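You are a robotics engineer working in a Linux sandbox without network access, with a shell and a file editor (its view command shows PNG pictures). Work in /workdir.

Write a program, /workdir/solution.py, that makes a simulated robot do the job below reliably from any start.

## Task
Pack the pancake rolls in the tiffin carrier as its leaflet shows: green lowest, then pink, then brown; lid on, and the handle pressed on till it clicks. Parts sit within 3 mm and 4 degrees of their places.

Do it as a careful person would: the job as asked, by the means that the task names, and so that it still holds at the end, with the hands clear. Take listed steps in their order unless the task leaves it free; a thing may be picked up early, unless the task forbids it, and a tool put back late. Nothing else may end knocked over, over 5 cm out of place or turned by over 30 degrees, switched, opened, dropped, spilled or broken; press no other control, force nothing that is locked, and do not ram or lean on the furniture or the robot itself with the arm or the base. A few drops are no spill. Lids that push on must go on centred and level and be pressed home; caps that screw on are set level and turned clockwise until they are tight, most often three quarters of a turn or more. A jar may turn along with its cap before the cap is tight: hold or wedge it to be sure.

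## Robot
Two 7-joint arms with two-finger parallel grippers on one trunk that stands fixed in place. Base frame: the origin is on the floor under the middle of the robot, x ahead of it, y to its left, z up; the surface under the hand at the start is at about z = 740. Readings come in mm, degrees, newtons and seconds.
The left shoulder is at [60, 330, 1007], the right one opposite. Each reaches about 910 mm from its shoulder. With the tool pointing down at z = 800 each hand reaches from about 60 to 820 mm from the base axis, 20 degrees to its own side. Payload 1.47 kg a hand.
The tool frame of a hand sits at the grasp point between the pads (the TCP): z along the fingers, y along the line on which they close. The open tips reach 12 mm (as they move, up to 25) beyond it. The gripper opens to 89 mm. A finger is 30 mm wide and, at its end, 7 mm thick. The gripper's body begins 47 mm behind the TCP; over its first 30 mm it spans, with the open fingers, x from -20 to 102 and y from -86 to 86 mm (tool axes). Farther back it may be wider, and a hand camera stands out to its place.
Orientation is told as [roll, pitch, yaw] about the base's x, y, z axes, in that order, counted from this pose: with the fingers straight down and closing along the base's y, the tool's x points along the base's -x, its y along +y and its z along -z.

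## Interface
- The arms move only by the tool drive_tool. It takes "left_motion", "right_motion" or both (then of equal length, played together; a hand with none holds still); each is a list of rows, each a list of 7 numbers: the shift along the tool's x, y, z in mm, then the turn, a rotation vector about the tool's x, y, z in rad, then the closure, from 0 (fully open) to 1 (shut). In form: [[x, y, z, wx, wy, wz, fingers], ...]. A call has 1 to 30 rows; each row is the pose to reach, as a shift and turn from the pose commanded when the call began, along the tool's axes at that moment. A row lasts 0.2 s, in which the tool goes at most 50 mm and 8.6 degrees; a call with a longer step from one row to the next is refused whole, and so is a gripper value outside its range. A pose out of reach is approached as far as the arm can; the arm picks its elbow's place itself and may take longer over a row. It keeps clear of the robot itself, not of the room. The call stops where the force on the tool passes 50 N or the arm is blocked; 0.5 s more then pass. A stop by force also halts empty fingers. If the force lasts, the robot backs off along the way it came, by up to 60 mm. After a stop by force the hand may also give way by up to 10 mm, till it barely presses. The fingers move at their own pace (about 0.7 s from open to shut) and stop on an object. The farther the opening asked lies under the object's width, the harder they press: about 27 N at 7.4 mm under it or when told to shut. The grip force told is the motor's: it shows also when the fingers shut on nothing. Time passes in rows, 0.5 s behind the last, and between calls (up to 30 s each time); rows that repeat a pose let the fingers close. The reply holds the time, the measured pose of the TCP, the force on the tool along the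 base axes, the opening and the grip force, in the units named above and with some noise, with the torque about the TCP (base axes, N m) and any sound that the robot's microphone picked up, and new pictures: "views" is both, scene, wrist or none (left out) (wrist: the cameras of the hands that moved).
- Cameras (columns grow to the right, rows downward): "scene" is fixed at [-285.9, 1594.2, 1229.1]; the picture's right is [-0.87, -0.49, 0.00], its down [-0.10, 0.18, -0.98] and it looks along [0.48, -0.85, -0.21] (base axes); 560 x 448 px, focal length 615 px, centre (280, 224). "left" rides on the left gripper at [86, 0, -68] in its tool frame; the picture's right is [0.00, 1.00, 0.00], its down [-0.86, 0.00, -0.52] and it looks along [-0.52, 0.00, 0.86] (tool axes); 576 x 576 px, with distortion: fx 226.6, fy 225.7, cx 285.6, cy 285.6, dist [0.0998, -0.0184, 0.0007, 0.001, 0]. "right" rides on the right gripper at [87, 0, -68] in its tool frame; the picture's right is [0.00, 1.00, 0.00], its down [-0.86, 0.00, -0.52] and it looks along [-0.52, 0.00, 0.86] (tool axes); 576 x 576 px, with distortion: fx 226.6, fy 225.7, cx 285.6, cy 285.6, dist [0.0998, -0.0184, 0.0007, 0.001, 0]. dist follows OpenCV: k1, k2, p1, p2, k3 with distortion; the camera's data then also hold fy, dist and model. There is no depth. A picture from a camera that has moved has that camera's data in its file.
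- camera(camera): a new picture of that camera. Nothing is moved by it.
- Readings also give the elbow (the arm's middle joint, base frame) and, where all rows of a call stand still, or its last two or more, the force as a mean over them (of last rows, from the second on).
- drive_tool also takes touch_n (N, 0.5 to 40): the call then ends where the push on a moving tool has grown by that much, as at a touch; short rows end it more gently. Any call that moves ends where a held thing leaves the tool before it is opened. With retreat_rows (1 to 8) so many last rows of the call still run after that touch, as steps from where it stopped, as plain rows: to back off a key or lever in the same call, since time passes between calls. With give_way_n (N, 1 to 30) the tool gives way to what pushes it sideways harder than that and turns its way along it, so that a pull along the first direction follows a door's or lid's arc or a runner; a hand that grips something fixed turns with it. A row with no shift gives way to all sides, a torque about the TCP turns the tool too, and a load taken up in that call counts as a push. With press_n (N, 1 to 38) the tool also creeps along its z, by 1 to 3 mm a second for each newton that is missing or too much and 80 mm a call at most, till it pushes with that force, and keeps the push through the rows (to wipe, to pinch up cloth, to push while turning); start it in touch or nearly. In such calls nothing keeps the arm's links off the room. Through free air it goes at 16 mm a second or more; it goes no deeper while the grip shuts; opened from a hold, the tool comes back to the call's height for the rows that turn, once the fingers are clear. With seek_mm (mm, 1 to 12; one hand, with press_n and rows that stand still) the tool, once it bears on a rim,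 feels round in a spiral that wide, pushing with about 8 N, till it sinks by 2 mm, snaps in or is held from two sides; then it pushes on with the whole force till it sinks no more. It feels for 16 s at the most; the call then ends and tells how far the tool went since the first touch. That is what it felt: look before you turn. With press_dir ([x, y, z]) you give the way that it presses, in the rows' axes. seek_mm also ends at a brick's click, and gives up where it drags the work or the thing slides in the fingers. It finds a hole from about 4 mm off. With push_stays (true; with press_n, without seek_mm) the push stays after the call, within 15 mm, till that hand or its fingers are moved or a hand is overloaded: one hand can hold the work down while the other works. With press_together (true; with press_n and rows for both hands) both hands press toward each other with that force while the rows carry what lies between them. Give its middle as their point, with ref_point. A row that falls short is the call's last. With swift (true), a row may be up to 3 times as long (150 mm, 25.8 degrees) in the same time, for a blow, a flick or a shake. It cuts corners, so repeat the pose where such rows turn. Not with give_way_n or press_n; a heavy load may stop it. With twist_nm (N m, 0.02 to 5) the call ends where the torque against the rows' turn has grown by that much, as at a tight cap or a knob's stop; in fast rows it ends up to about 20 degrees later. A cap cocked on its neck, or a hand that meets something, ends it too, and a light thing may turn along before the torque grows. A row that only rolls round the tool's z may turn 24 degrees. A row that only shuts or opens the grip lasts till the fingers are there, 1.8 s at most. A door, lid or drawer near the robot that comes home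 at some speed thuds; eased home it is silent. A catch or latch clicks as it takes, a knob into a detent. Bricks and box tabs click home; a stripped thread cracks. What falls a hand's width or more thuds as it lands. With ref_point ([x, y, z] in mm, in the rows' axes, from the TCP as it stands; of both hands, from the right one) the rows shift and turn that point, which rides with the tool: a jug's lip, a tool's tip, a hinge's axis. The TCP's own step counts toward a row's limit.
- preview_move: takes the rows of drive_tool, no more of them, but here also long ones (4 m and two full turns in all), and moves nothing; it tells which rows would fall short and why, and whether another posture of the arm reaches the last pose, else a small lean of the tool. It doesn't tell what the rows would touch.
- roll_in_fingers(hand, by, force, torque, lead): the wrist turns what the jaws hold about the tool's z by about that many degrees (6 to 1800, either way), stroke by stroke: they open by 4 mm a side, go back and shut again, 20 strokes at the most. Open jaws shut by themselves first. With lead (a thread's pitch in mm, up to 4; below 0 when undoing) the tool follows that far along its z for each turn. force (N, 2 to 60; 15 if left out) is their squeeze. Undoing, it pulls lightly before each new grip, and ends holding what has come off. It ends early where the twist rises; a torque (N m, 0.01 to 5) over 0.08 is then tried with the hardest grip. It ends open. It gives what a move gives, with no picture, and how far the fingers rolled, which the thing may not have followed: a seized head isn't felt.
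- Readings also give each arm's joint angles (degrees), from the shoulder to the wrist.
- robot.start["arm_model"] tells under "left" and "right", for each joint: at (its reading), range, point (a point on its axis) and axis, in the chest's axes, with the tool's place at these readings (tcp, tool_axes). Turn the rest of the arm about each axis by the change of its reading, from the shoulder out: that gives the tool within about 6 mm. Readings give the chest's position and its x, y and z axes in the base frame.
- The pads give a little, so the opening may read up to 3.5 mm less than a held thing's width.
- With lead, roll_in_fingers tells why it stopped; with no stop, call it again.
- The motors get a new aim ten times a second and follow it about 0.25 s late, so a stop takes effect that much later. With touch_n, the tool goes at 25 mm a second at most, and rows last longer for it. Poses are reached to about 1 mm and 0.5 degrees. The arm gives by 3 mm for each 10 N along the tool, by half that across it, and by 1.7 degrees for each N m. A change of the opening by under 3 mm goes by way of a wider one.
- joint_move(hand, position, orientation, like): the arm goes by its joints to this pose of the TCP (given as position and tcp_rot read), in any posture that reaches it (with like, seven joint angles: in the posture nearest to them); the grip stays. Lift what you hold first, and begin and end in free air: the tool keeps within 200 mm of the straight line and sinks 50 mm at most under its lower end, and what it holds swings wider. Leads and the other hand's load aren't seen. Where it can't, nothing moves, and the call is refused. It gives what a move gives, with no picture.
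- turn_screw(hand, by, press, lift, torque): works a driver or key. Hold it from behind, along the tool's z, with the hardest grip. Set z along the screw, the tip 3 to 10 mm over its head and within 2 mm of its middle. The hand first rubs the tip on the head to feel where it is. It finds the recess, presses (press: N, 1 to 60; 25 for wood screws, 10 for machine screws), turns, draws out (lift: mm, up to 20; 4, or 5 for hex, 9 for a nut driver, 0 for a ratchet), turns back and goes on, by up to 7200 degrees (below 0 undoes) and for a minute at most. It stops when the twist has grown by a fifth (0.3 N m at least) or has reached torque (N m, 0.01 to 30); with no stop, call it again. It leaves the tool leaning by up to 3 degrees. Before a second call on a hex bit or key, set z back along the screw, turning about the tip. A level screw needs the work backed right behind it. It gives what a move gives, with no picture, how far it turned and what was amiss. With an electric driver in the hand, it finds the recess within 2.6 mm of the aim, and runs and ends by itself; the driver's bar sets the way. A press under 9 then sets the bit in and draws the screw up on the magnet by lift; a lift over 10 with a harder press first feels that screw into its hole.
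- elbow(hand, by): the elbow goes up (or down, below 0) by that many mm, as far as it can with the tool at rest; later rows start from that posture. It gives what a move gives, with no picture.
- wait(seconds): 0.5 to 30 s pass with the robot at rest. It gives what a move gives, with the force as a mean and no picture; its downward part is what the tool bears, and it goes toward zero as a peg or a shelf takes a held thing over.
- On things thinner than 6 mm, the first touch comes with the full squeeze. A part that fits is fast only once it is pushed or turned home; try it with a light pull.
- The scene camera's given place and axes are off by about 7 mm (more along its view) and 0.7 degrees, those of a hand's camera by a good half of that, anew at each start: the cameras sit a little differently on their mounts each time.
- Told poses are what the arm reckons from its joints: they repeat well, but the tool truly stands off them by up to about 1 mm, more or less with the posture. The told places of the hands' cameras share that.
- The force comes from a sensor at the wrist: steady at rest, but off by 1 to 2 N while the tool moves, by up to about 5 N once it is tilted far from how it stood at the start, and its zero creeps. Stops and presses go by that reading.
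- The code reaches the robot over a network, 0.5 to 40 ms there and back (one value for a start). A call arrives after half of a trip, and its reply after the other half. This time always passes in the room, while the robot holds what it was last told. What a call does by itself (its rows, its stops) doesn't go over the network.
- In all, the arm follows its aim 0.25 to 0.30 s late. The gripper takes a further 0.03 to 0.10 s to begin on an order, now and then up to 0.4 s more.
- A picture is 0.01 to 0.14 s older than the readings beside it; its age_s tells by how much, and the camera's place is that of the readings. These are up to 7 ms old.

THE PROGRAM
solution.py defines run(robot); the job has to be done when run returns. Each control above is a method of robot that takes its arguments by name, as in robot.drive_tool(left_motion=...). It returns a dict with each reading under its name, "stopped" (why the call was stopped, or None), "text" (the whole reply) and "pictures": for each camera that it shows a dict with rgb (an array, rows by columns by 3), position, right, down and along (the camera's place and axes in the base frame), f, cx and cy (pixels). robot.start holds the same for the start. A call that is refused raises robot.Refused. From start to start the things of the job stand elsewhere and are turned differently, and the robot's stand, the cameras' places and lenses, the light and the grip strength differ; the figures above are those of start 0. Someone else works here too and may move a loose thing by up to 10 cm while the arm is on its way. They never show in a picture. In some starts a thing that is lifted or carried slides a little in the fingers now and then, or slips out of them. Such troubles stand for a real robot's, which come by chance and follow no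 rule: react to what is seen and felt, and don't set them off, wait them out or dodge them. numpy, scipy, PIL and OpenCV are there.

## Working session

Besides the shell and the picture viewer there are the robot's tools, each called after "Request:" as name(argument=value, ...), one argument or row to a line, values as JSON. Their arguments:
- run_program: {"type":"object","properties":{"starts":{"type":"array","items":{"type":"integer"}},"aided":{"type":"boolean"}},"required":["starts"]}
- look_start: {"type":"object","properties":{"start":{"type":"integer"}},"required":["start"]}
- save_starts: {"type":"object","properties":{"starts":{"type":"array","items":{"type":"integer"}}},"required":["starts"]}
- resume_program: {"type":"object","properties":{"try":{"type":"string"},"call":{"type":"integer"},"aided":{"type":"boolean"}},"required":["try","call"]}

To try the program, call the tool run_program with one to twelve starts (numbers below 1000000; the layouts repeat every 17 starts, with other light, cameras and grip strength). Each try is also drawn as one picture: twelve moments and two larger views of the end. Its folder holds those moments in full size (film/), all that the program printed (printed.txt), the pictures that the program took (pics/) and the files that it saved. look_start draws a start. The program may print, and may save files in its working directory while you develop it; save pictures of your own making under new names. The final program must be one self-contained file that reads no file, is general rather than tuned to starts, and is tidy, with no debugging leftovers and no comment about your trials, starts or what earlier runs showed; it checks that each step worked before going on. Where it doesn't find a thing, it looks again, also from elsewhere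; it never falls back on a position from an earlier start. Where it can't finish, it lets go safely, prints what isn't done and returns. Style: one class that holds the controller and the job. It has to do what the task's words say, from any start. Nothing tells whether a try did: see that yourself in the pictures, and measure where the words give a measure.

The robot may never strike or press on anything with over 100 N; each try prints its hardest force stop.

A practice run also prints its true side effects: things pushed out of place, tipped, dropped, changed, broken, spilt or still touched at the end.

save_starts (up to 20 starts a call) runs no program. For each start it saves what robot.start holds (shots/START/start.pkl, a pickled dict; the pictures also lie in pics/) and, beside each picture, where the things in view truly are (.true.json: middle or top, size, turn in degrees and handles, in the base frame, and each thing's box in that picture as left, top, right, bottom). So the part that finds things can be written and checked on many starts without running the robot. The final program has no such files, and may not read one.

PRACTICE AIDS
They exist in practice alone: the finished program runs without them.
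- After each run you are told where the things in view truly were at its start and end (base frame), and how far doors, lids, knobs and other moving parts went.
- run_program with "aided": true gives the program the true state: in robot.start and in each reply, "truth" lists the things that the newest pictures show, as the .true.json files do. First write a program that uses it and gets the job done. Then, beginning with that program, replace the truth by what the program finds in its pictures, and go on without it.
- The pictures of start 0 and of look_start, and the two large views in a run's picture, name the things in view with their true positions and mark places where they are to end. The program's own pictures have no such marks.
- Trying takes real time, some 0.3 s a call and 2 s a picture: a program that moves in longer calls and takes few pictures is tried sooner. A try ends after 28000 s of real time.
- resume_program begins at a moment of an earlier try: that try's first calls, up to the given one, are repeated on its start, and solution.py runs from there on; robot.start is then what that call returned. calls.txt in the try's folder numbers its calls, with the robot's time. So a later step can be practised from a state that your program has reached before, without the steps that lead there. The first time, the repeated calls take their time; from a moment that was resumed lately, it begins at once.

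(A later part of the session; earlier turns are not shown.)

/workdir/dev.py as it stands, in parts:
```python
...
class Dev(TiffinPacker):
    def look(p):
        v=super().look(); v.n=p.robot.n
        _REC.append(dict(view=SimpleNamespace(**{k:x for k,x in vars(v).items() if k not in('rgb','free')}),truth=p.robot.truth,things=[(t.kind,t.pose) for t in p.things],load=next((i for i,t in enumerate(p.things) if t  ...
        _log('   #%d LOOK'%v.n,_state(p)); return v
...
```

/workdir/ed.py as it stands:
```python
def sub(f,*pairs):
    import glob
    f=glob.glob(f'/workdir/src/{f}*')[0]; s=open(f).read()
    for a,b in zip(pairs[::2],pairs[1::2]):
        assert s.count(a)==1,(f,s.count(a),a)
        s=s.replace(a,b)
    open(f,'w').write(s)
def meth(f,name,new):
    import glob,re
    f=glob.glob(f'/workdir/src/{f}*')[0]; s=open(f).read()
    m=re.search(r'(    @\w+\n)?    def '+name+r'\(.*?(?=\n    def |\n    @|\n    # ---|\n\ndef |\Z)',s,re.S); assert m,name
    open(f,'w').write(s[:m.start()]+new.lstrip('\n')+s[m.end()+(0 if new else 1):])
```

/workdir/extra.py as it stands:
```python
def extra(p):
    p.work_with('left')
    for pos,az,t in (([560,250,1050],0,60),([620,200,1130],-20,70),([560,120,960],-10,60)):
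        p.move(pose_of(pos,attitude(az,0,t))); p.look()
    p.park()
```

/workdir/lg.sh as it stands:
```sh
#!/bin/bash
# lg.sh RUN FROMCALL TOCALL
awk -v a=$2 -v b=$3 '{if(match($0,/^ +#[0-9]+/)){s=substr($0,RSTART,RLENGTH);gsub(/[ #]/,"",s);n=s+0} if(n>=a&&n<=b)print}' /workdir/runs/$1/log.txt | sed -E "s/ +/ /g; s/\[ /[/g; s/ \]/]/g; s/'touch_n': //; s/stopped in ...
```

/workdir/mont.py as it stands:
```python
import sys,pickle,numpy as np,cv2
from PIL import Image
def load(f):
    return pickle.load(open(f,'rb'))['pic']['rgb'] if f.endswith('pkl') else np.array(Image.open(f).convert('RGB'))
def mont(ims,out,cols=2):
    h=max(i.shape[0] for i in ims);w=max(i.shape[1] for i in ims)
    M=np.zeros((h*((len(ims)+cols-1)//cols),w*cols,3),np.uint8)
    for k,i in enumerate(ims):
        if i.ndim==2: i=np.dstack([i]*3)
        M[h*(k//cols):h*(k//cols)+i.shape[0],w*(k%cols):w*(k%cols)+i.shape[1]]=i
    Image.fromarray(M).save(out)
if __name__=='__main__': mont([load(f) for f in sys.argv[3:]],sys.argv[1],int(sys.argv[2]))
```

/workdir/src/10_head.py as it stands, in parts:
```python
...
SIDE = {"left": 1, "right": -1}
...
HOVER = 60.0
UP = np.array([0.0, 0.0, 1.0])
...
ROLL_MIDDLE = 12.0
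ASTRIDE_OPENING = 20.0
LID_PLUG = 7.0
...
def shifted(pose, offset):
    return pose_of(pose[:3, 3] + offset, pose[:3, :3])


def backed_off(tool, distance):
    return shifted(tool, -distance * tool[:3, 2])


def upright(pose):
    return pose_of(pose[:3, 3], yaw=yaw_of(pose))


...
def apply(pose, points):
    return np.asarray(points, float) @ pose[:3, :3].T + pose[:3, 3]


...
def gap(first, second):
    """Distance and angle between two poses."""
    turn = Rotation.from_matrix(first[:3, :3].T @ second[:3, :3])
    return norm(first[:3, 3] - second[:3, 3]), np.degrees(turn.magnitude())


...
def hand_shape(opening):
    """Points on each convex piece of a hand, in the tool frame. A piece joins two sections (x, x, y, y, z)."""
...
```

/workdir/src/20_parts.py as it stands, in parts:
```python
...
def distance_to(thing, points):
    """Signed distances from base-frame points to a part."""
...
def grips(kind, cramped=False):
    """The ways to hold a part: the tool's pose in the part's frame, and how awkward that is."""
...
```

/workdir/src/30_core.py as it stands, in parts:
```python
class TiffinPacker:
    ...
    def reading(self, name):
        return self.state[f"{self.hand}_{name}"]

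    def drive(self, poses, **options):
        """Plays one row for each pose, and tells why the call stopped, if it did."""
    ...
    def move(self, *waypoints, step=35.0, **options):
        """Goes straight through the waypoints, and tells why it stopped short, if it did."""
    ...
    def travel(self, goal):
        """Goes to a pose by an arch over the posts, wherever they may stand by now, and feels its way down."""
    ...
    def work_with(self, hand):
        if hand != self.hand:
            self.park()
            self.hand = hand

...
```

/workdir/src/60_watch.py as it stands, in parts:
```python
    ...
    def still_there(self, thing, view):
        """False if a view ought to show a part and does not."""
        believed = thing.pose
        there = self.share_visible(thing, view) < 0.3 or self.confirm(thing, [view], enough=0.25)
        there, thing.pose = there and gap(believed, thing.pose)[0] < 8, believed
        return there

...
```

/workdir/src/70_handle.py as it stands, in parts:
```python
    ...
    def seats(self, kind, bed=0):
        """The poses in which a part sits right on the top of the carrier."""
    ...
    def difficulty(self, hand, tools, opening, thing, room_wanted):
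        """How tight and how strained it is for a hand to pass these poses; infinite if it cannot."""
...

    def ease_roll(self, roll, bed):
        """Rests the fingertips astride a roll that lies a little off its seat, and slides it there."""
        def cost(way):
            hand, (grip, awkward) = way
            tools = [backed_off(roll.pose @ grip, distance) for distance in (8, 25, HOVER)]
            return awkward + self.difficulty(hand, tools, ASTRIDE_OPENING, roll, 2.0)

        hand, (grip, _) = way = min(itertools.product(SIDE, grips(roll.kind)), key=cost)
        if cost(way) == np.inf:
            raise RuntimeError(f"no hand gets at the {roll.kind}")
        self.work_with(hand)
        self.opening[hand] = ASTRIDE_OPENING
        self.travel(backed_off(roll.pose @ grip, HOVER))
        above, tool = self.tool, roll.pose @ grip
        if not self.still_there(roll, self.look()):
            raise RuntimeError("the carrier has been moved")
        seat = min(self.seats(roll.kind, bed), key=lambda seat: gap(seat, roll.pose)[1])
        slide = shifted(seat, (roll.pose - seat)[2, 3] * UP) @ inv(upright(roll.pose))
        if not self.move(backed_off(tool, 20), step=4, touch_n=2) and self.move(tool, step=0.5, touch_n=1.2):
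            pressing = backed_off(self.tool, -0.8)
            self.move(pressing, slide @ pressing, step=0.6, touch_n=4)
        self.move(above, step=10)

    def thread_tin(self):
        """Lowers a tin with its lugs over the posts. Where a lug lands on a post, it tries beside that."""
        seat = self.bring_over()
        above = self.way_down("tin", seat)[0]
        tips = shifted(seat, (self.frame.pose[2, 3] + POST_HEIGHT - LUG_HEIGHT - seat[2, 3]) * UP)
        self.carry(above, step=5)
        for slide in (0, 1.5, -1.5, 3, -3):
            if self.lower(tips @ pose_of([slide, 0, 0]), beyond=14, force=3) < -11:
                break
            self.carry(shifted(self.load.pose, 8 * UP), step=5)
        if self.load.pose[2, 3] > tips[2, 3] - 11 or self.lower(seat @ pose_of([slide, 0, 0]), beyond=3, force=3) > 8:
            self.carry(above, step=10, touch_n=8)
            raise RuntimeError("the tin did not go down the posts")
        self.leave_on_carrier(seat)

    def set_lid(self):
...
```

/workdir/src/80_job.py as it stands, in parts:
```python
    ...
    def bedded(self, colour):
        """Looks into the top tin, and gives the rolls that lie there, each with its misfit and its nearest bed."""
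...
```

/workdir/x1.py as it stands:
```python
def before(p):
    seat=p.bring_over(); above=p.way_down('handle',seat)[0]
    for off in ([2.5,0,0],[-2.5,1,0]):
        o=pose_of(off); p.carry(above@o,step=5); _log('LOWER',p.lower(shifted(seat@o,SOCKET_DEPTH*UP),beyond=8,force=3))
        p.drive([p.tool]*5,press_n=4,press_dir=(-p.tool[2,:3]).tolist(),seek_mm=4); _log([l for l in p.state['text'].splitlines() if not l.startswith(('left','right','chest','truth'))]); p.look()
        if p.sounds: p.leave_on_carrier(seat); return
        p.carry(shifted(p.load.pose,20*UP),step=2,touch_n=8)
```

```bash
cd /workdir && export OMP_NUM_THREADS=1 OPENBLAS_NUM_THREADS=1; ls; ls tries 2>/dev/null | tail -20; cat lab.py lf.sh st.py show.py crop.py
```

```text
ba.py
base.py
calib.py
collect.py
crop.py
dev.py
dev_build.py
ed.py
exp.py
extra.py
geo.py
gm.py
gs.py
gs2.py
gs3.py
he0_left.npy
he0_right.npy
kin.py
kin2.py
lab.py
lf.sh
lg.sh
log.txt
meas.py
mont.py
pics
plansim.py
resume.py
runs
shots
show.py
solution.py
src
st.py
start0
survey.py
t1.py
t10.py
t11.py
t2.py
t3.py
t4.py
t5.py
t6.py
t7.py
t8.py
t9.py
x1.py
import glob,pickle,json,sys
from mont import mont,load
exec(''.join(open(f).read() for f in sorted(glob.glob('/workdir/src/*.py'))))
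np.set_printoptions(precision=2,suppress=True,linewidth=170)
def truth(s):
    T={}
    for c in ['scene','left','right']:
        for t in json.load(open(f'/workdir/shots/{s%17}/pics/000_{c}.true.json'))['things']: T[(t['name'],tuple(t['centre']))]=t
    return list(T.values())
def surveys():
    for f in sorted(glob.glob('/workdir/runs/*/survey.pkl')):
        V=pickle.load(open(f,'rb'))
        for v in V: v.rgb=v.rgb.astype(np.float32); v.free=v.free.astype(np.float32)
        yield int(f.split('start')[1].split('/')[0]),V
def startviews(s):
    d=pickle.load(open(f'/workdir/shots/{s}/start.pkl','rb')); out=[]
    p=TiffinPacker(SimpleNamespace(start=d,camera=lambda camera:d))
    for p.hand in SIDE: out.append(p.look())
    return out
NAME={'carrier frame':'frame','enamel tin':'tin','enamel lid':'lid','carrier handle':'handle','green pancake roll':'green','pink pancake roll':'pink','brown pancake roll':'brown','white parts tray':'white tray','red parts tray':'red tray','carrier leaflet':'leaflet'}
def tthings(T):
    out=[]
    for t in T:
        k=NAME.get(t['name'])
        if k: out.append(SimpleNamespace(kind=k,pose=pose_of([*t['centre'][:2],t['centre'][2] if k in LAYERS else t['foot_top_z'][0]],yaw=t['yaw']),tilt=t['tilt']))
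    return out
def err(th,TT):
    c=[t for t in TT if t.kind==th.kind]
    if not c: return np.full(4,np.nan)
    t=min(c,key=lambda t:norm(t.pose[:3,3]-th.pose[:3,3]))
    return np.r_[th.pose[:3,3]-t.pose[:3,3],0 if th.kind=='lid' else wrap(yaw_of(th.pose)-yaw_of(t.pose),180)]
def draw(p,view,things,k=2):
    im=cv2.resize(np.clip(view.rgb*1.3,0,255).astype(np.uint8),None,fx=k,fy=k,interpolation=cv2.INTER_CUBIC)
    for th in things:
        e=p.outline(th,view); sh=p.visible(e[0],view,th)
        for q in project(view,e[0][sh]): cv2.circle(im,tuple((((q+.5)*k-.5)*8).round().astype(int)),6,(255,255,0),-1,cv2.LINE_AA,3)
    return im
def packer0():
    s,V=next(surveys()); p=TiffinPacker(SimpleNamespace(start=None))
    for p.hand in SIDE:
        vs=[v for v in V if v.hand==p.hand]; p.learn_table_colour(vs); p.mount[p.hand]=inv(vs[0].told)@vs[0].camera
    return p
def oldview(p,f,hand):
    d=pickle.load(open('/workdir/runs/'+f+'.pkl','rb')); p.hand=hand
    p.state={hand+'_position':d['pose'][0],hand+'_tcp_rot':Rotation.from_matrix(d['pose'][1]@FINGERS_DOWN).as_euler('xyz',degrees=True),hand+'_grip_width':d.get('w') or 89}
    p.robot=SimpleNamespace(camera=lambda camera:{'pictures':{hand:d['pic']},**p.state,'text':''})
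    v=p.look(); v.truth=tthings(d['truth'] or []); return v
def rect(v,pose,ua,va,ur,vr,k=5,w=0):
    U,W=np.meshgrid(np.arange(ur[0],ur[1],1/k),np.arange(vr[1],vr[0],-1/k))
    P=np.full(U.shape+(3,),float(w)); P[...,ua]=U; P[...,va]=W
    px=project(v,apply(pose,P)).astype(np.float32)
    im=np.clip(cv2.remap(v.rgb,px,None,cv2.INTER_CUBIC),0,255).astype(np.uint8)
    for u in range(-200,200,10):
        for q in range(-200,200,10):
            cv2.circle(im,(int((u-ur[0])*k),int((vr[1]-q)*k)),2 if u%50==0 or q%50==0 else 1,(0,0,255) if u and q else (255,255,0),-1)
    return im
def runviews(run):
    d=glob.glob(f'/workdir/runs/{run}')[0]; R=pickle.load(open(d+'/rec.pkl','rb'))
    F=[f for f in sorted(glob.glob(d+'/pics/*.png'),key=lambda f:int(f.split('/')[-1].split('_')[0])) if '/000_' not in f and 'scene' not in f]
    assert len(F)==len(R),(len(F),len(R))
    return {r['view'].n:(r,f) for r,f in zip(R,F)}
def at(RV,n,p=None,final=True):
    r,f=RV[n]; p=p or TiffinPacker(SimpleNamespace(start=None)); last=RV[max(RV)][0]
    p.mount=last['mount']; p.table_colour=last['colour']; p.corner=last['corner']
    for th,(k,q) in zip(p.things,r['things']): th.pose=q
    p.load=None if r['load'] is None else p.things[r['load']]
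    v=SimpleNamespace(**vars(r['view'])); v.rgb=load(f).astype(np.float32); p.place_camera(v); v.truth=tthings(r['truth']); v.raw=r['truth']; p.hand=v.hand
    return p,v
#!/bin/bash
/workdir/lg.sh $1 $2 $3 ${4:-170} | grep -v elbow | sed -E 's/ J \[[^]]*\]//; s/LOOK frame \[[^]]*\] -?[0-9]+/LOOK/' | grep -v "^> \(check\|add_\|locate\|let_go\)"
"""Statistics of roll grips and drops from logs: st.py RUNGLOB"""
from lab import *
import re
def nums(s): return [float(x) for x in re.findall(r'-?\d+\.?\d*',s)]
def drives(l):
    m=re.match(r' +#(\d+) t\d+ drive (\w) \d+ (\{.*\})? *\[([^]]*)\] \[([^]]*)\] F \[([^]]*)\] w (\S+) (\S+)',l)
    if m: return SimpleNamespace(n=int(m[1]),h=m[2],T=pose_of(nums(m[4]),Rotation.from_euler('xyz',nums(m[5]),degrees=True).as_matrix()@FINGERS_DOWN),w=float(m[7]),f=float(m[8]),touch='as much as was asked' in l)
G=[];D=[]
for d in sorted(sum((glob.glob(f'runs/{a}') for a in sys.argv[1:]),[])):
    L=open(d+'/log.txt').read().splitlines(); dr=[]; fits={}; mode=None; rel=None; g=[]
    for l in L:
        x=drives(l)
        if x: dr.append(x)
        m=re.match(r' +fit (\w+) \[[^]]*\] sup (\S+) \[([^]]*)\] (\S+)',l)
        if m: fits[m[1]]=(pose_of(nums(m[3]),yaw=float(m[4])),dr[-1].T)
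        if l.startswith('> pick_up'): kind=l.split()[2]; mode='pick'
        if l.startswith(('> lay_roll','> put_aside')) and mode=='pick' and kind in LAYERS: g.append('%s%.1f/%.1f>%.1f'%(dr[-1].h,dr[-2].w,dr[-2].f,dr[-1].f)); mode=l.split()[1]
        if l.startswith('> let_go') and mode=='lay_roll':
            R,T=fits[kind]; tin=fits['tin'][0]; P=inv(tin)@dr[-1].T@inv(T)@R; A=inv(tin)@dr[-1].T; rel=(P[:3,3],A[:3,2],dr[-1],tin); mode=None
        m=re.match(r' +misfit (green|pink|brown) (\S+) \[([^]]*)\]',l)
        if m and rel and abs(nums(m[3])[0]-rel[0][0])<12:
            e=np.array(nums(m[3])); s=np.sign(rel[0][0]) if abs(rel[0][0])>20 else 1; t=np.sign(rel[1][1])
            D.append([int(d.split('start')[1]),rel[2].n,rel[0][0]*s,e[0]*s,(e[0]-rel[0][0])*s,rel[0][1]*t,e[1]*t,rel[0][2]-16,np.degrees(np.arcsin(rel[1][0]*s)),np.degrees(np.arcsin(rel[1][1]*t)),rel[2].touch]); rel=None
    if len(sys.argv)<3 and 'start' in sys.argv[1]: print(d[5:],' '.join(g))
    G+=[nums(x) for x in g]
D=np.array(D); G=np.array(G); np.set_printoptions(precision=1); S=D[D[:,2]>20]; M=D[D[:,2]<=20]
if 'start' in sys.argv[1]: print('start n relx endx dx rely endy drop lean tilt touch'); print(S[np.argsort(S[:,7])])
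np.set_printoptions(precision=2)
for n,X in (('side',S),('mid',M)): print(n,len(X),'mean',X[:,2:8].mean(0),'sd',X[:,2:8].std(0),'x',X[:,3].min(),X[:,3].max(),'y',X[:,6].min(),X[:,6].max())
print('grip force',np.percentile(G[:,1],[0,10,50,90,100]),'after lift',np.percentile(G[:,2],[0,10,50,90,100]))
"""show.py KINDS(comma|all|none)[,true] run:n ..."""
from lab import *
ims=[]; K=sys.argv[1].split(',')
for a in sys.argv[2:]:
    run,n=a.split(':'); p,v=at(runviews(run),int(n))
    if 'true' in K: p.things=v.truth
    ims.append(draw(p,v,[t for t in p.others() if t.kind in K or 'all' in K],1.5))
mont(ims,'/tmp/a.png',2)
"""crop.py KINDS CENTREKIND run:n ... : zoomed crops round the top tin (or a kind), beliefs after the look."""
from lab import *
ims=[]; K=sys.argv[1].split(',')
for a in sys.argv[3:]:
    run,n=a.split(':'); RV=runviews(run); n=int(n); p,v=at(RV,n); N=sorted(RV)
    if N[-1]>n:
        for th,(k,q) in zip(p.things,RV[N[N.index(n)+1]][0]['things']):
            if th is not p.load: th.pose=q
    c=max([t for t in p.others() if t.kind==sys.argv[2]],key=lambda t:t.pose[2,3])
    x,y=(project(v,apply(c.pose,[0,0,25]))*3).astype(int).clip(420,1728-420)
    ims.append(draw(p,v,[t for t in p.others() if t.kind in K],3)[y-420:y+420,x-420:x+420])
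mont(ims,'/tmp/a.png',2)
```

```bash
cd /workdir && export OMP_NUM_THREADS=1 OPENBLAS_NUM_THREADS=1; sed -i 's/    assert len(F)==len(R),(len(F),len(R))/    F=F[-len(R):]/' lab.py; python st.py '016_start*'; ./lf.sh 024_start8 340 375 190
```

```text
016_start14 r25.3/0.6>0.8 r24.3/2.3>1.9 r24.8/1.8>1.6 r24.8/1.4>1.4 r24.8/1.2>1.5 l24.8/1.9>1.4 r24.8/1.1>1.4 r24.8/1.8>2.1 l24.8/1.7>1.3
016_start15 l24.8/0.9>1.2 r24.8/1.7>1.8 r24.8/1.7>1.9 r24.0/2.2>2.2 l24.8/1.9>1.6 r24.8/1.6>2.2 r24.0/0.6>1.2 r24.0/0.5>0.9
016_start2 r24.4/2.5>1.9 r24.1/2.5>1.9 r24.4/1.2>1.2 l24.8/1.2>1.3 r24.1/2.0>2.2 r24.4/2.1>2.4 r24.8/1.0>1.6 l24.8/0.8>1.0 l24.4/2.4>1.9 r23.7/2.6>3.0
016_start26 r24.8/0.9>0.1 r24.8/1.4>1.7 r24.8/1.5>1.1 l24.5/0.9>2.0 r24.8/1.3>1.2 r24.5/0.9>1.0 r24.8/1.5>1.3 r24.8/1.7>1.6 r24.8/1.2>0.8 r25.2/1.1>1.0
016_start3 
016_start5 r24.8/1.4>1.4 r23.9/1.4>1.8 l24.8/2.2>1.9 r24.8/1.4>1.9 r24.8/1.1>0.4 l24.8/1.8>1.7 r24.8/1.8>1.1 r24.8/1.7>1.9 l24.8/1.4>1.6
016_start6 r24.8/1.6>1.6 r24.8/1.7>1.9 r24.8/1.8>1.6 l24.8/1.9>2.1 r24.8/1.8>1.1 r24.8/1.0>1.6 r24.8/1.5>1.2 l24.8/1.9>1.5 r24.8/0.4>0.4
016_start8 l24.8/1.8>1.8 r24.0/2.1>2.5 r24.3/1.6>1.5 r25.1/1.1>1.1 r24.8/1.2>2.0 r24.0/2.8>2.6 r24.8/1.6>1.8 r24.0/2.1>2.5
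start n relx endx dx rely endy drop lean tilt touch
[[  2.  379.   40.1  40.7   0.6  -0.7  -0.3   0.8   9.9   0.7   0. ]
 [  2.  334.   40.5  40.   -0.5   0.1   2.5   2.4  15.1   1.4   0. ]
 [  6.  431.   39.9  41.6   1.7   0.1   1.3   3.7  15.1   0.7   0. ]
 [  2.  401.   40.6  42.3   1.7  -0.2   2.5   4.5  17.9   1.3   0. ]
 [ 26.  144.   40.5  42.4   1.9   0.5   0.4   5.4  13.4  24.2   0. ]
 [ 26.  387.   39.6  40.9   1.3  -1.3  -1.9   5.6  14.2  16.8   0. ]
 [  5.  326.   40.4  42.4   2.   -0.2  -0.5   5.8  16.2  23.2   0. ]
 [ 14.  226.   40.2  41.5   1.3  -0.4   0.3   5.8  13.5  26.8   0. ]
 [  5.  143.   40.2  41.5   1.3  -0.6  -1.3   5.9  13.   28.5   0. ]
 [  8.  336.   40.3  40.7   0.4   0.5   2.7   5.9  14.7  11.2   0. ]
 [  8.  139.   40.3  41.2   0.9   0.1  -0.    6.   13.4  26.6   0. ]
 [  6.  116.   39.9  41.7   1.8   0.7   1.    6.1  13.4  25.9   0. ]
 [ 26.  119.   40.   41.6   1.6   0.2  -0.3   6.4  13.7  24.1   0. ]
 [  2.  124.   40.2  40.6   0.4   0.7  -0.7   6.4  13.6  24.5   0. ]
 [ 26.  283.   40.8  41.1   0.3  -0.8  -1.1   6.5  14.4  18.3   0. ]
 [  6.  258.   40.5  40.9   0.4  -0.2   0.    6.6  13.4  24.8   0. ]
 [ 14.  126.   40.6  42.2   1.6  -0.1   0.1   6.6  16.4  23.6   0. ]
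 [ 26.  256.   40.6  43.7   3.1   0.7   1.1   6.7  13.5  27.4   0. ]
 [  5.  117.   40.4  42.3   1.9   0.7  -0.5   6.7  13.5  23.8   0. ]
 [  2.  237.   39.5  41.8   2.3  -0.2   0.1   6.7  13.7  24.5   0. ]
 [  5.  307.   40.   41.5   1.5  -0.3   0.2   6.7  14.1  18.2   0. ]
 [  8.  116.   39.7  40.1   0.4   0.   -0.4   6.8  13.8  27.8   0. ]
 [ 15.  274.   39.9  41.6   1.7  -0.3  -0.6   6.8  13.3  26.3   0. ]
 [  5.  234.   40.2  42.1   1.9  -0.8  -1.5   6.8  13.5  24.2   0. ]
 [  5.  212.   40.2  40.6   0.4  -0.5   0.2   6.8  13.8  27.7   0. ]
 [  8.  317.   40.2  41.8   1.6  -0.3   0.4   6.9  15.    9.2   0. ]
 [ 14.  330.   39.7  39.5  -0.2   0.3  -0.2   7.   14.   19.8   0. ]
 [ 14.  247.   40.3  41.2   0.9  -0.1  -0.7   7.   13.8  24.9   0. ]
 [ 15.  168.   40.1  41.6   1.5   0.   -0.    7.1  13.7  25.7   0. ]
 [ 15.  143.   40.4  40.8   0.4   0.3   0.1   7.2  13.8  25.7   0. ]
 [ 14.  146.   39.6  42.4   2.8   0.    0.6   7.3  13.5  26.9   0. ]
 [ 15.  244.   40.5  42.3   1.8   0.   -0.1   7.4  13.4  25.5   0. ]
 [ 26.  361.   40.4  42.4   2.    0.8   0.9   7.5  13.   29.4   0. ]
 [  2.  259.   39.9  41.8   1.9   0.   -1.    7.5  13.4  23.8   0. ]
 [  6.  343.   40.   42.1   2.1   0.4   0.5   7.6  14.3  18.7   0. ]
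 [  6.  229.   39.9  40.3   0.4   1.    1.2   7.7  13.6  26.3   0. ]
 [  8.  243.   39.7  40.7   1.    0.1  -0.2   7.7  13.5  24.6   0. ]
 [  8.  225.   39.8  41.7   1.9  -0.   -0.7   7.8  13.5  25.6   0. ]
 [ 14.  353.   39.8  41.3   1.5  -0.7  -0.4   7.9  14.9  11.1   0. ]
 [  6.  150.   40.6  42.5   1.9  -0.2  -0.7   8.   13.8  23.2   0. ]
 [  2.  146.   40.3  41.2   0.9  -0.2  -1.2   8.1  13.6  24.6   0. ]]
side 41 mean [40.15 41.48  1.33 -0.02  0.04  6.44] sd [0.33 0.82 0.79 0.48 1.01 1.43] x 39.5 43.7 y -1.9 2.7
mid 19 mean [-0.05 -0.01  0.04 -0.04  0.61  2.48] sd [0.37 0.99 1.09 0.44 0.59 1.31] x -2.6 1.2 y -0.8 1.5
grip force [0.4 0.9 1.6 2.2 2.8] after lift [0.1 1.  1.6 2.2 3. ]
 #341 t631 r 2 [464.7 51.7 968.4] [0.1 20.5 169.4] F [0.2 -0.8 -0.2] w 28.9 0.0 
 #342 LOOK gr(-41.2,0.4,761|-2,0) gr(41.0,1.6,761|1,0) gr(-0.2,2.0,761|0,0) ti(0.9,1.1,767|0,0) pi(-1.2,1.9,806|1,0) pi(40.1,0.5,806|0,0) pi(-42.2,0.3,806|1,0) ti(-0.
 fit tin [342] sup 0.79 [550.4 71.5 835.6] -94.1 moved 0.3 0.2 err [0.4 0.4 1.1] yaw -0.1 tilt 0.2/0
 fit frame [342] sup 0.73 [549.4 71.7 740] 85.2 moved 0.0 0.0 err [0.4 0.7 -0] yaw 0.2 tilt 0.0/0
 fit brown [342] sup 0.87 [553.8 113.1 851.7] -5.0 moved 0.7 0.2 err [-0.2 0.1 0.7] yaw -0.0 tilt 0.0/0
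 misfit brown 0.22 [-41.8 0.3 16.1]
 fit brown [342] sup 0.92 [550.2 30.9 851.6] -3.6 moved 3.0 0.6 err [0.2 0.9 0.6] yaw 0.4 tilt 0.0/0
 misfit brown 1.04 [40.4 2.7 15.9]
> ease_roll brown 1 
 #343 t635 r 11 [357.7 -296.7 1034.5] [-0.3 3 178.3] F [0.1 0.1 -0.3] w 28.9 0.1 
 #344 t636 r 3 [340.5 -359.7 1047.1] [0.3 -0.1 179.6] F [0.5 -0.6 -0.1] w 28.9 0.2 
 #345 t639 l 12 [552.1 51.8 960.6] [15 0.2 176.5] F [0.5 -0.7 0.8] w 20.0 0.0 
 #346 t641 l 3 {3} [551.2 53.4 931.3] [15 0.1 176.4] F [0.2 -1 0.9] w 20.0 0.0 
 #347 LOOK gr(-41.2,0.4,761|-2,0) gr(41.0,1.6,761|1,0) gr(-0.2,2.0,761|0,0) ti(0.9,1.1,767|0,0) pi(-1.2,1.9,806|1,0) pi(40.1,0.5,806|0,0) pi(-42.2,0.3,806|1,0) ti(-0.
 #348 t644 l 12 {2} [551.4 41.2 891.8] [15.2 -0.3 176.4] F [0.5 -0.9 0.5] w 20.0 0.1 
 #349 t648 l 30 {1.2} [550.4 39.7 884.3] [15.2 -0.3 176.4] F [0.3 -0.6 1.2] w 20.0 0.0 ['TOUCH18']
 #350 t651 l 9 {4} [547.6 38.4 883.8] [15 0.1 175.9] F [0.7 -0.7 0.7] w 20.0 0.0 
 #351 t652 l 6 [551.1 52.6 931.1] [15 0.2 176.2] F [0.6 -1.1 0.8] w 20.0 0.0 
 #352 t654 l 4 [524.6 59.4 983.5] [15 0.2 176.4] F [0.7 -1 0.8] w 20.0 0.0 
 #353 LOOK gr(-41.2,0.4,761|-2,0) gr(41.0,1.6,761|1,0) gr(-0.2,2.0,761|0,0) ti(0.9,1.1,767|0,0) pi(-1.2,1.9,806|1,0) pi(40.1,0.5,806|0,0) pi(-42.2,0.3,806|1,0) ti(-0.
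 fit tin [353] sup 0.82 [549.6 69.9 835.6] -94.2 moved 1.8 0.1 err [-0.5 -1.2 1.1] yaw -0.2 tilt 0.1/0
 fit frame [353] sup 0.64 [548.5 70.1 740] 85.3 moved 0.1 0.1 err [-0.5 -0.9 -0] yaw 0.3 tilt 0.0/0
 fit brown [353] sup 0.89 [552 111.9 851.7] -4.7 moved 2.1 0.4 err [-2 -1.1 0.7] yaw 0.3 tilt 0.0/0
 misfit brown 0.20 [-42.1 -0.6 16.1]
 fit brown [353] sup 0.84 [548.5 28.2 851.7] -4.8 moved 3.2 1.2 err [-1.5 -1.8 0.7] yaw -0.8 tilt 0.0/0
 misfit brown 0.68 [41.6 2 16.1]
> pick_up brown right [651.1 -243 777.8 -15.4 0 10]
 #354 t657 l 12 [340.1 360 1048.8] [-0.1 -0.2 179.8] F [0.5 -0.9 0.9] w 20.0 0.1 
 #355 t659 r 5 [490.8 -299.3 1003] [0.3 5 172.4] F [0 -0.7 0.6] w 35.6 0.1 
 #357 t662 r 6 [641.4 -239.6 959.2] [-0.2 9.6 164.8] F [0.5 -0.4 -0.6] w 35.6 0.1 
 #358 t667 r 6 {3} [641.1 -240.9 836.4] [0 10.2 164.3] F [0.1 -1 -0.2] w 35.6 0.0 
 #359 LOOK gr(-41.2,0.4,761|-2,0) gr(41.0,1.6,761|1,0) gr(-0.2,2.0,761|0,0) ti(0.9,1.1,767|0,0) pi(-1.2,1.9,806|1,0) pi(40.1,0.5,806|0,0) pi(-42.2,0.3,806|1,0) ti(-0.
 fit brown [359] sup 0.94 [653.5 -244.2 755.9] -15.5 moved 1.4 0.1 err [-0.5 0.8 -0.1] yaw -0.5 tilt 0.0/0
 #360 t671 r 14 {3} [650.1 -242.8 777.4] [0 10.1 164.7] F [0.1 -0.8 0] w 35.6 0.0 
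 #361 t672 r 2 [650.1 -242.9 777.6] [0 10.1 164.7] F [0.2 -0.7 0.6] w 25.1 1.4 
 #362 t674 r 6 [649.6 -243.2 828.2] [0 10.1 164.3] F [0.2 -0.8 -0.6] w 25.1 1.2 
> lay_roll 0 
 #363 LOOK gr(-41.2,0.4,761|-2,0) gr(41.0,1.6,761|1,0) gr(-0.2,2.0,761|0,0) ti(0.9,1.1,767|0,0) pi(-1.2,1.9,806|1,0) pi(40.1,0.5,806|0,0) pi(-42.2,0.3,806|1,0) ti(-0.
 fit brown [363] sup 0.78 [653.4 -244.3 806.4] -15.7 moved 0.1 1.2 err [0.4 -0.3 -0.6] yaw 0.3 tilt 1.1/0
 #364 t677 r 14 [440.6 19.5 979.3] [-0.2 30.6 174] F [0.4 -1.1 -0.8] w 25.1 1.4 
 #366 t680 r 3 [397.9 72.2 981.1] [-0.3 35.1 175.7] F [-0.2 -1.2 -0.6] w 25.1 0.8 
 #367 LOOK gr(-41.2,0.4,761|-2,0) gr(41.0,1.6,761|1,0) gr(-0.2,2.0,761|0,0) ti(0.9,1.1,767|0,0) pi(-1.2,1.9,806|1,0) pi(40.1,0.5,806|0,0) pi(-42.2,0.3,806|1,0) ti(-0.
 fit tin [367] sup 0.80 [549.8 71.3 835.8] -94.1 moved 1.4 0.2 err [-0.3 0.3 1.3] yaw -0.1 tilt 0.1/0
 fit frame [367] sup 0.73 [548.7 71.6 740.2] 85.4 moved 0.0 0.0 err [-0.3 0.6 0.2] yaw 0.4 tilt 0.0/0
 #368 t682 r 6 [545.9 71 966.8] [0 11.4 175.7] F [0.2 -0.9 -0.5] w 25.1 1.2 
 #369 t684 r 3 {3} [545.4 71.2 922.6] [0 11.4 175.7] F [0.2 -0.8 -0.3] w 25.1 0.7 
 #370 LOOK gr(-41.2,0.4,761|-2,0) gr(41.0,1.6,761|1,0) gr(-0.2,2.0,761|0,0) ti(0.9,1.1,767|0,0) pi(-1.2,1.9,806|1,0) pi(40.1,0.5,806|0,0) pi(-42.2,0.3,806|1,0) ti(-0.
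 #371 t685 r 1 [545.4 71.3 922.9] [0 11.4 175.7] F [0.4 -0.8 -0.5] w 25.1 1.2 
 fit brown [370] sup 0.80 [550.4 70.9 901.2] -4.3 moved 0.6 2.1 err [0.4 -0.1 0.2] yaw -0.3 tilt 1.9/1
 fit tin [370, 367] sup 0.81 [550.6 71.4 835.3] -94.2 moved 1.0 0.2 err [0.5 0.3 0.8] yaw -0.2 tilt 0.2/0
 fit frame [370, 367] sup 0.79 [549.4 71.6 739.7] 85.2 moved 0.1 0.1 err [0.4 0.6 -0.3] yaw 0.2 tilt 0.0/0
 #372 t689 r 14 {2} [544.6 72.1 875.2] [0 13 176] F [-0.1 -0.7 -0.4] w 25.1 1.4 
 #373 t690 r 2 [544.6 72.2 875.2] [0 13 176] F [0.3 -0.8 -0.4] w 29.2 0.0 
 #374 t692 r 6 [535.3 72.8 913.7] [0 13 176] F [0.1 -0.7 -0.1] w 29.2 0.0 
 #375 t694 r 6 [463.2 45.2 969] [-0.1 19.9 176.2] F [-0.1 -0.8 -0.3] w 29.2 0.0 
```

```bash
cd /workdir && export OMP_NUM_THREADS=1 OPENBLAS_NUM_THREADS=1; python crop.py brown,tin tin 024_start8:342 024_start8:353
```

```text
(no output)
```

View /tmp/a.png

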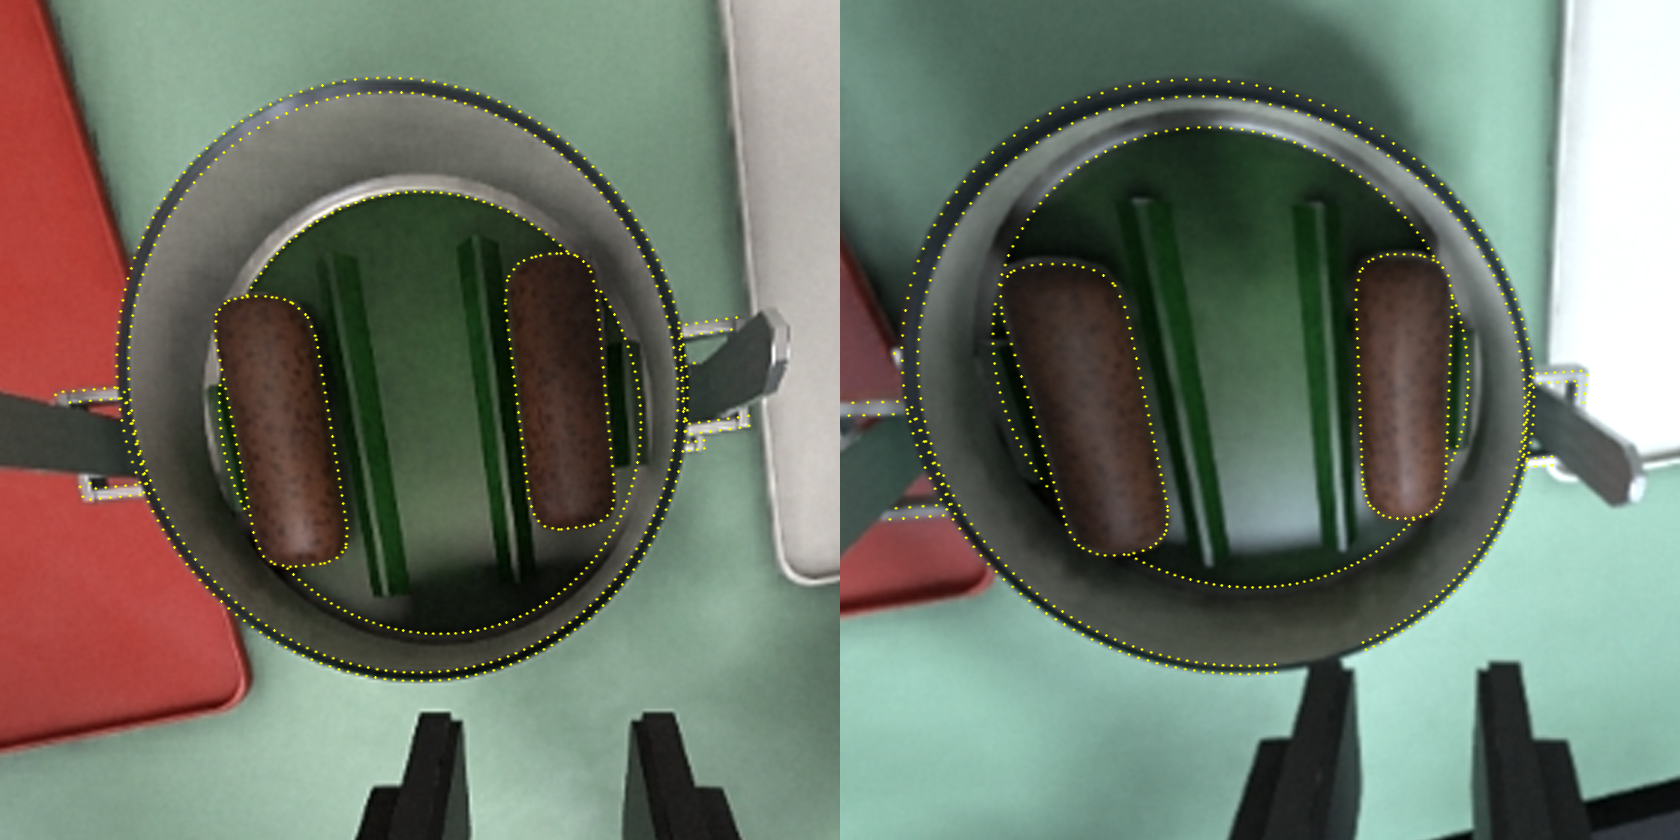

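```bash
cd /workdir && export OMP_NUM_THREADS=1 OPENBLAS_NUM_THREADS=1; cat > /tmp/e.py <<'EOF'
from ed import *
meth('70','ease_roll','''
    def ease_roll(self, roll, bed):
        """Rests the fingertips astride a roll that lies a little off its seat, and slides it there."""
        def astride(grip):
            fingers = np.vstack(hand_shape(round(ASTRIDE_OPENING)).fingers)
            tools = (backed_off(roll.pose @ grip, distance) for distance in np.arange(0, HOVER, 0.5))
            return next(tool for tool in tools if distance_to(roll, apply(tool, fingers)).min() > 0)

        def cost(way):
            hand, (tool, awkward) = way
            tools = [backed_off(tool, distance) for distance in (-2, 20, HOVER)]
            return awkward + self.difficulty(hand, tools, ASTRIDE_OPENING, roll, 2.0)

        ways = itertools.product(SIDE, [(astride(grip), awkward) for grip, awkward in grips(roll.kind)])
        hand, (tool, _) = way = min(ways, key=cost)
        if cost(way) == np.inf:
            raise RuntimeError(f"no hand gets at the {roll.kind}")
        self.work_with(hand)
        self.opening[hand] = ASTRIDE_OPENING
        self.travel(backed_off(tool, HOVER))
        if not self.still_there(roll, self.look()):
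            raise RuntimeError("the carrier has been moved")
        seat = min(self.seats(roll.kind, bed), key=lambda seat: gap(seat, roll.pose)[1])
        slide = shifted(seat, (roll.pose - seat)[2, 3] * UP) @ inv(upright(roll.pose))
        if not self.move(backed_off(tool, 3.5), step=4, touch_n=2.5) and self.press_lightly(force=2, depth=8):
            self.move(slide @ self.tool, step=0.6)
        self.move(backed_off(tool, HOVER), step=10)

    def press_lightly(self, force, depth):
        """Goes ahead in steps so short that the force is read at rest, and tells whether it grew by that much."""
        start, pushes = self.tool, []
        for ahead in np.arange(0, depth, 0.5):
            self.drive([backed_off(start, -ahead)] * 3)
            pushes.append(-start[:3, 2] @ self.reading("ft_force"))
            if pushes[-1] - pushes[0] > force:
                return True
        return False
''')
sub('10','ASTRIDE_OPENING = 20.0','ASTRIDE_OPENING = 22.0')
EOF
PYTHONPATH=. python /tmp/e.py
cat > /tmp/x.py <<'EOF'
def before(p):
    for i in range(3):
        f=p.bedded('brown')
        roll,m,bed=max(f,key=lambda x:x[1])
        if i==1:
            global BED_PITCH
            BED_PITCH=44.0
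        p.ease_roll(roll,bed); BED_PITCH=42.0
    p.bedded('brown')
    raise LookupError('test over')
EOF
sed -i 's/^def before(p):/def before(p):\n    global BED_PITCH/; /^            global BED_PITCH/d' /tmp/x.py; cat /tmp/x.py
python resume.py 016_start8 340 /tmp/x.py
```

```text
def before(p):
    global BED_PITCH
    for i in range(3):
        f=p.bedded('brown')
        roll,m,bed=max(f,key=lambda x:x[1])
        if i==1:
            BED_PITCH=44.0
        p.ease_roll(roll,bed); BED_PITCH=42.0
    p.bedded('brown')
    raise LookupError('test over')
```

Request:
resume_program(
  try="016_start8",
  call=340,
  aided=true,
)

```text
start 8: the program ran to its end; ended at 728 s after 76 calls; force stops 0; side effects: none; picture: runs/025_start8/film.png
truly, at the start (base frame, mm): carrier frame middle [609.0, 61.0, 830.0], turned -84.0 degrees; enamel tin middle [543.0, 280.0, 766.0], turned -135.0 degrees; green pancake roll middle [725.0, 33.0, 752.0], turned -105.0 degrees; green pancake roll middle [367.0, -233.0, 752.0], turned 36.0 degrees; green pancake roll middle [523.0, -238.0, 756.0], turned -25.0 degrees; enamel tin middle [543.0, 460.0, 766.0], turned -135.0 degrees; pink pancake roll middle [542.0, -111.0, 756.0], turned -179.0 degrees; pink pancake roll middle [630.0, -350.0, 756.0], turned -25.0 degrees; pink pancake roll middle [456.0, 11.0, 752.0], turned 72.0 degrees; enamel tin middle [717.0, 280.0, 766.0], turned -135.0 degrees; brown pancake roll middle [542.0, -415.0, 752.0], turned 128.0 degrees; brown pancake roll middle [640.0, -95.0, 756.0], turned 158.0 degrees; brown pancake roll middle [654.0, -245.0, 756.0], turned 165.0 degrees; enamel lid middle [717.0, 460.0, 762.0], turned -90.0 degrees; carrier handle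 middle [728.0, -220.0, 778.0], turned -90.0 degrees; white parts tray middle [618.0, -220.0, 746.0], turned -90.0 degrees
truly, at the end (base frame, mm): carrier frame middle [549.0, 71.0, 830.0], turned -95.0 degrees; enamel tin middle [550.0, 70.0, 767.0], turned 85.0 degrees; enamel tin middle [550.0, 71.0, 812.0], turned 85.0 degrees; enamel tin middle [550.0, 71.0, 857.0], turned 86.0 degrees; brown pancake roll middle [546.0, 27.0, 851.0], turned 178.0 degrees; brown pancake roll middle [554.0, 113.0, 851.0], turned 175.0 degrees; brown pancake roll middle [654.0, -245.0, 756.0], turned 165.0 degrees; enamel lid middle [717.0, 460.0, 762.0], turned -90.0 degrees; carrier handle middle [728.0, -220.0, 778.0], turned -90.0 degrees; red parts tray middle [630.0, 370.0, 746.0], turned -90.0 degrees; white parts tray middle [618.0, -220.0, 746.0], turned -90.0 degrees; red checked napkin middle [555.0, 636.0, 763.0], its own corners [[554.0, 731.0, 741.0], [655.0, 673.0, 741.0], [584.0, 586.0, 744.0], [464.0, 652.0, 741.0]], 19% lying open
Not done: tin, green, tin, pink, tin, brown, lid, handle (test over).
```

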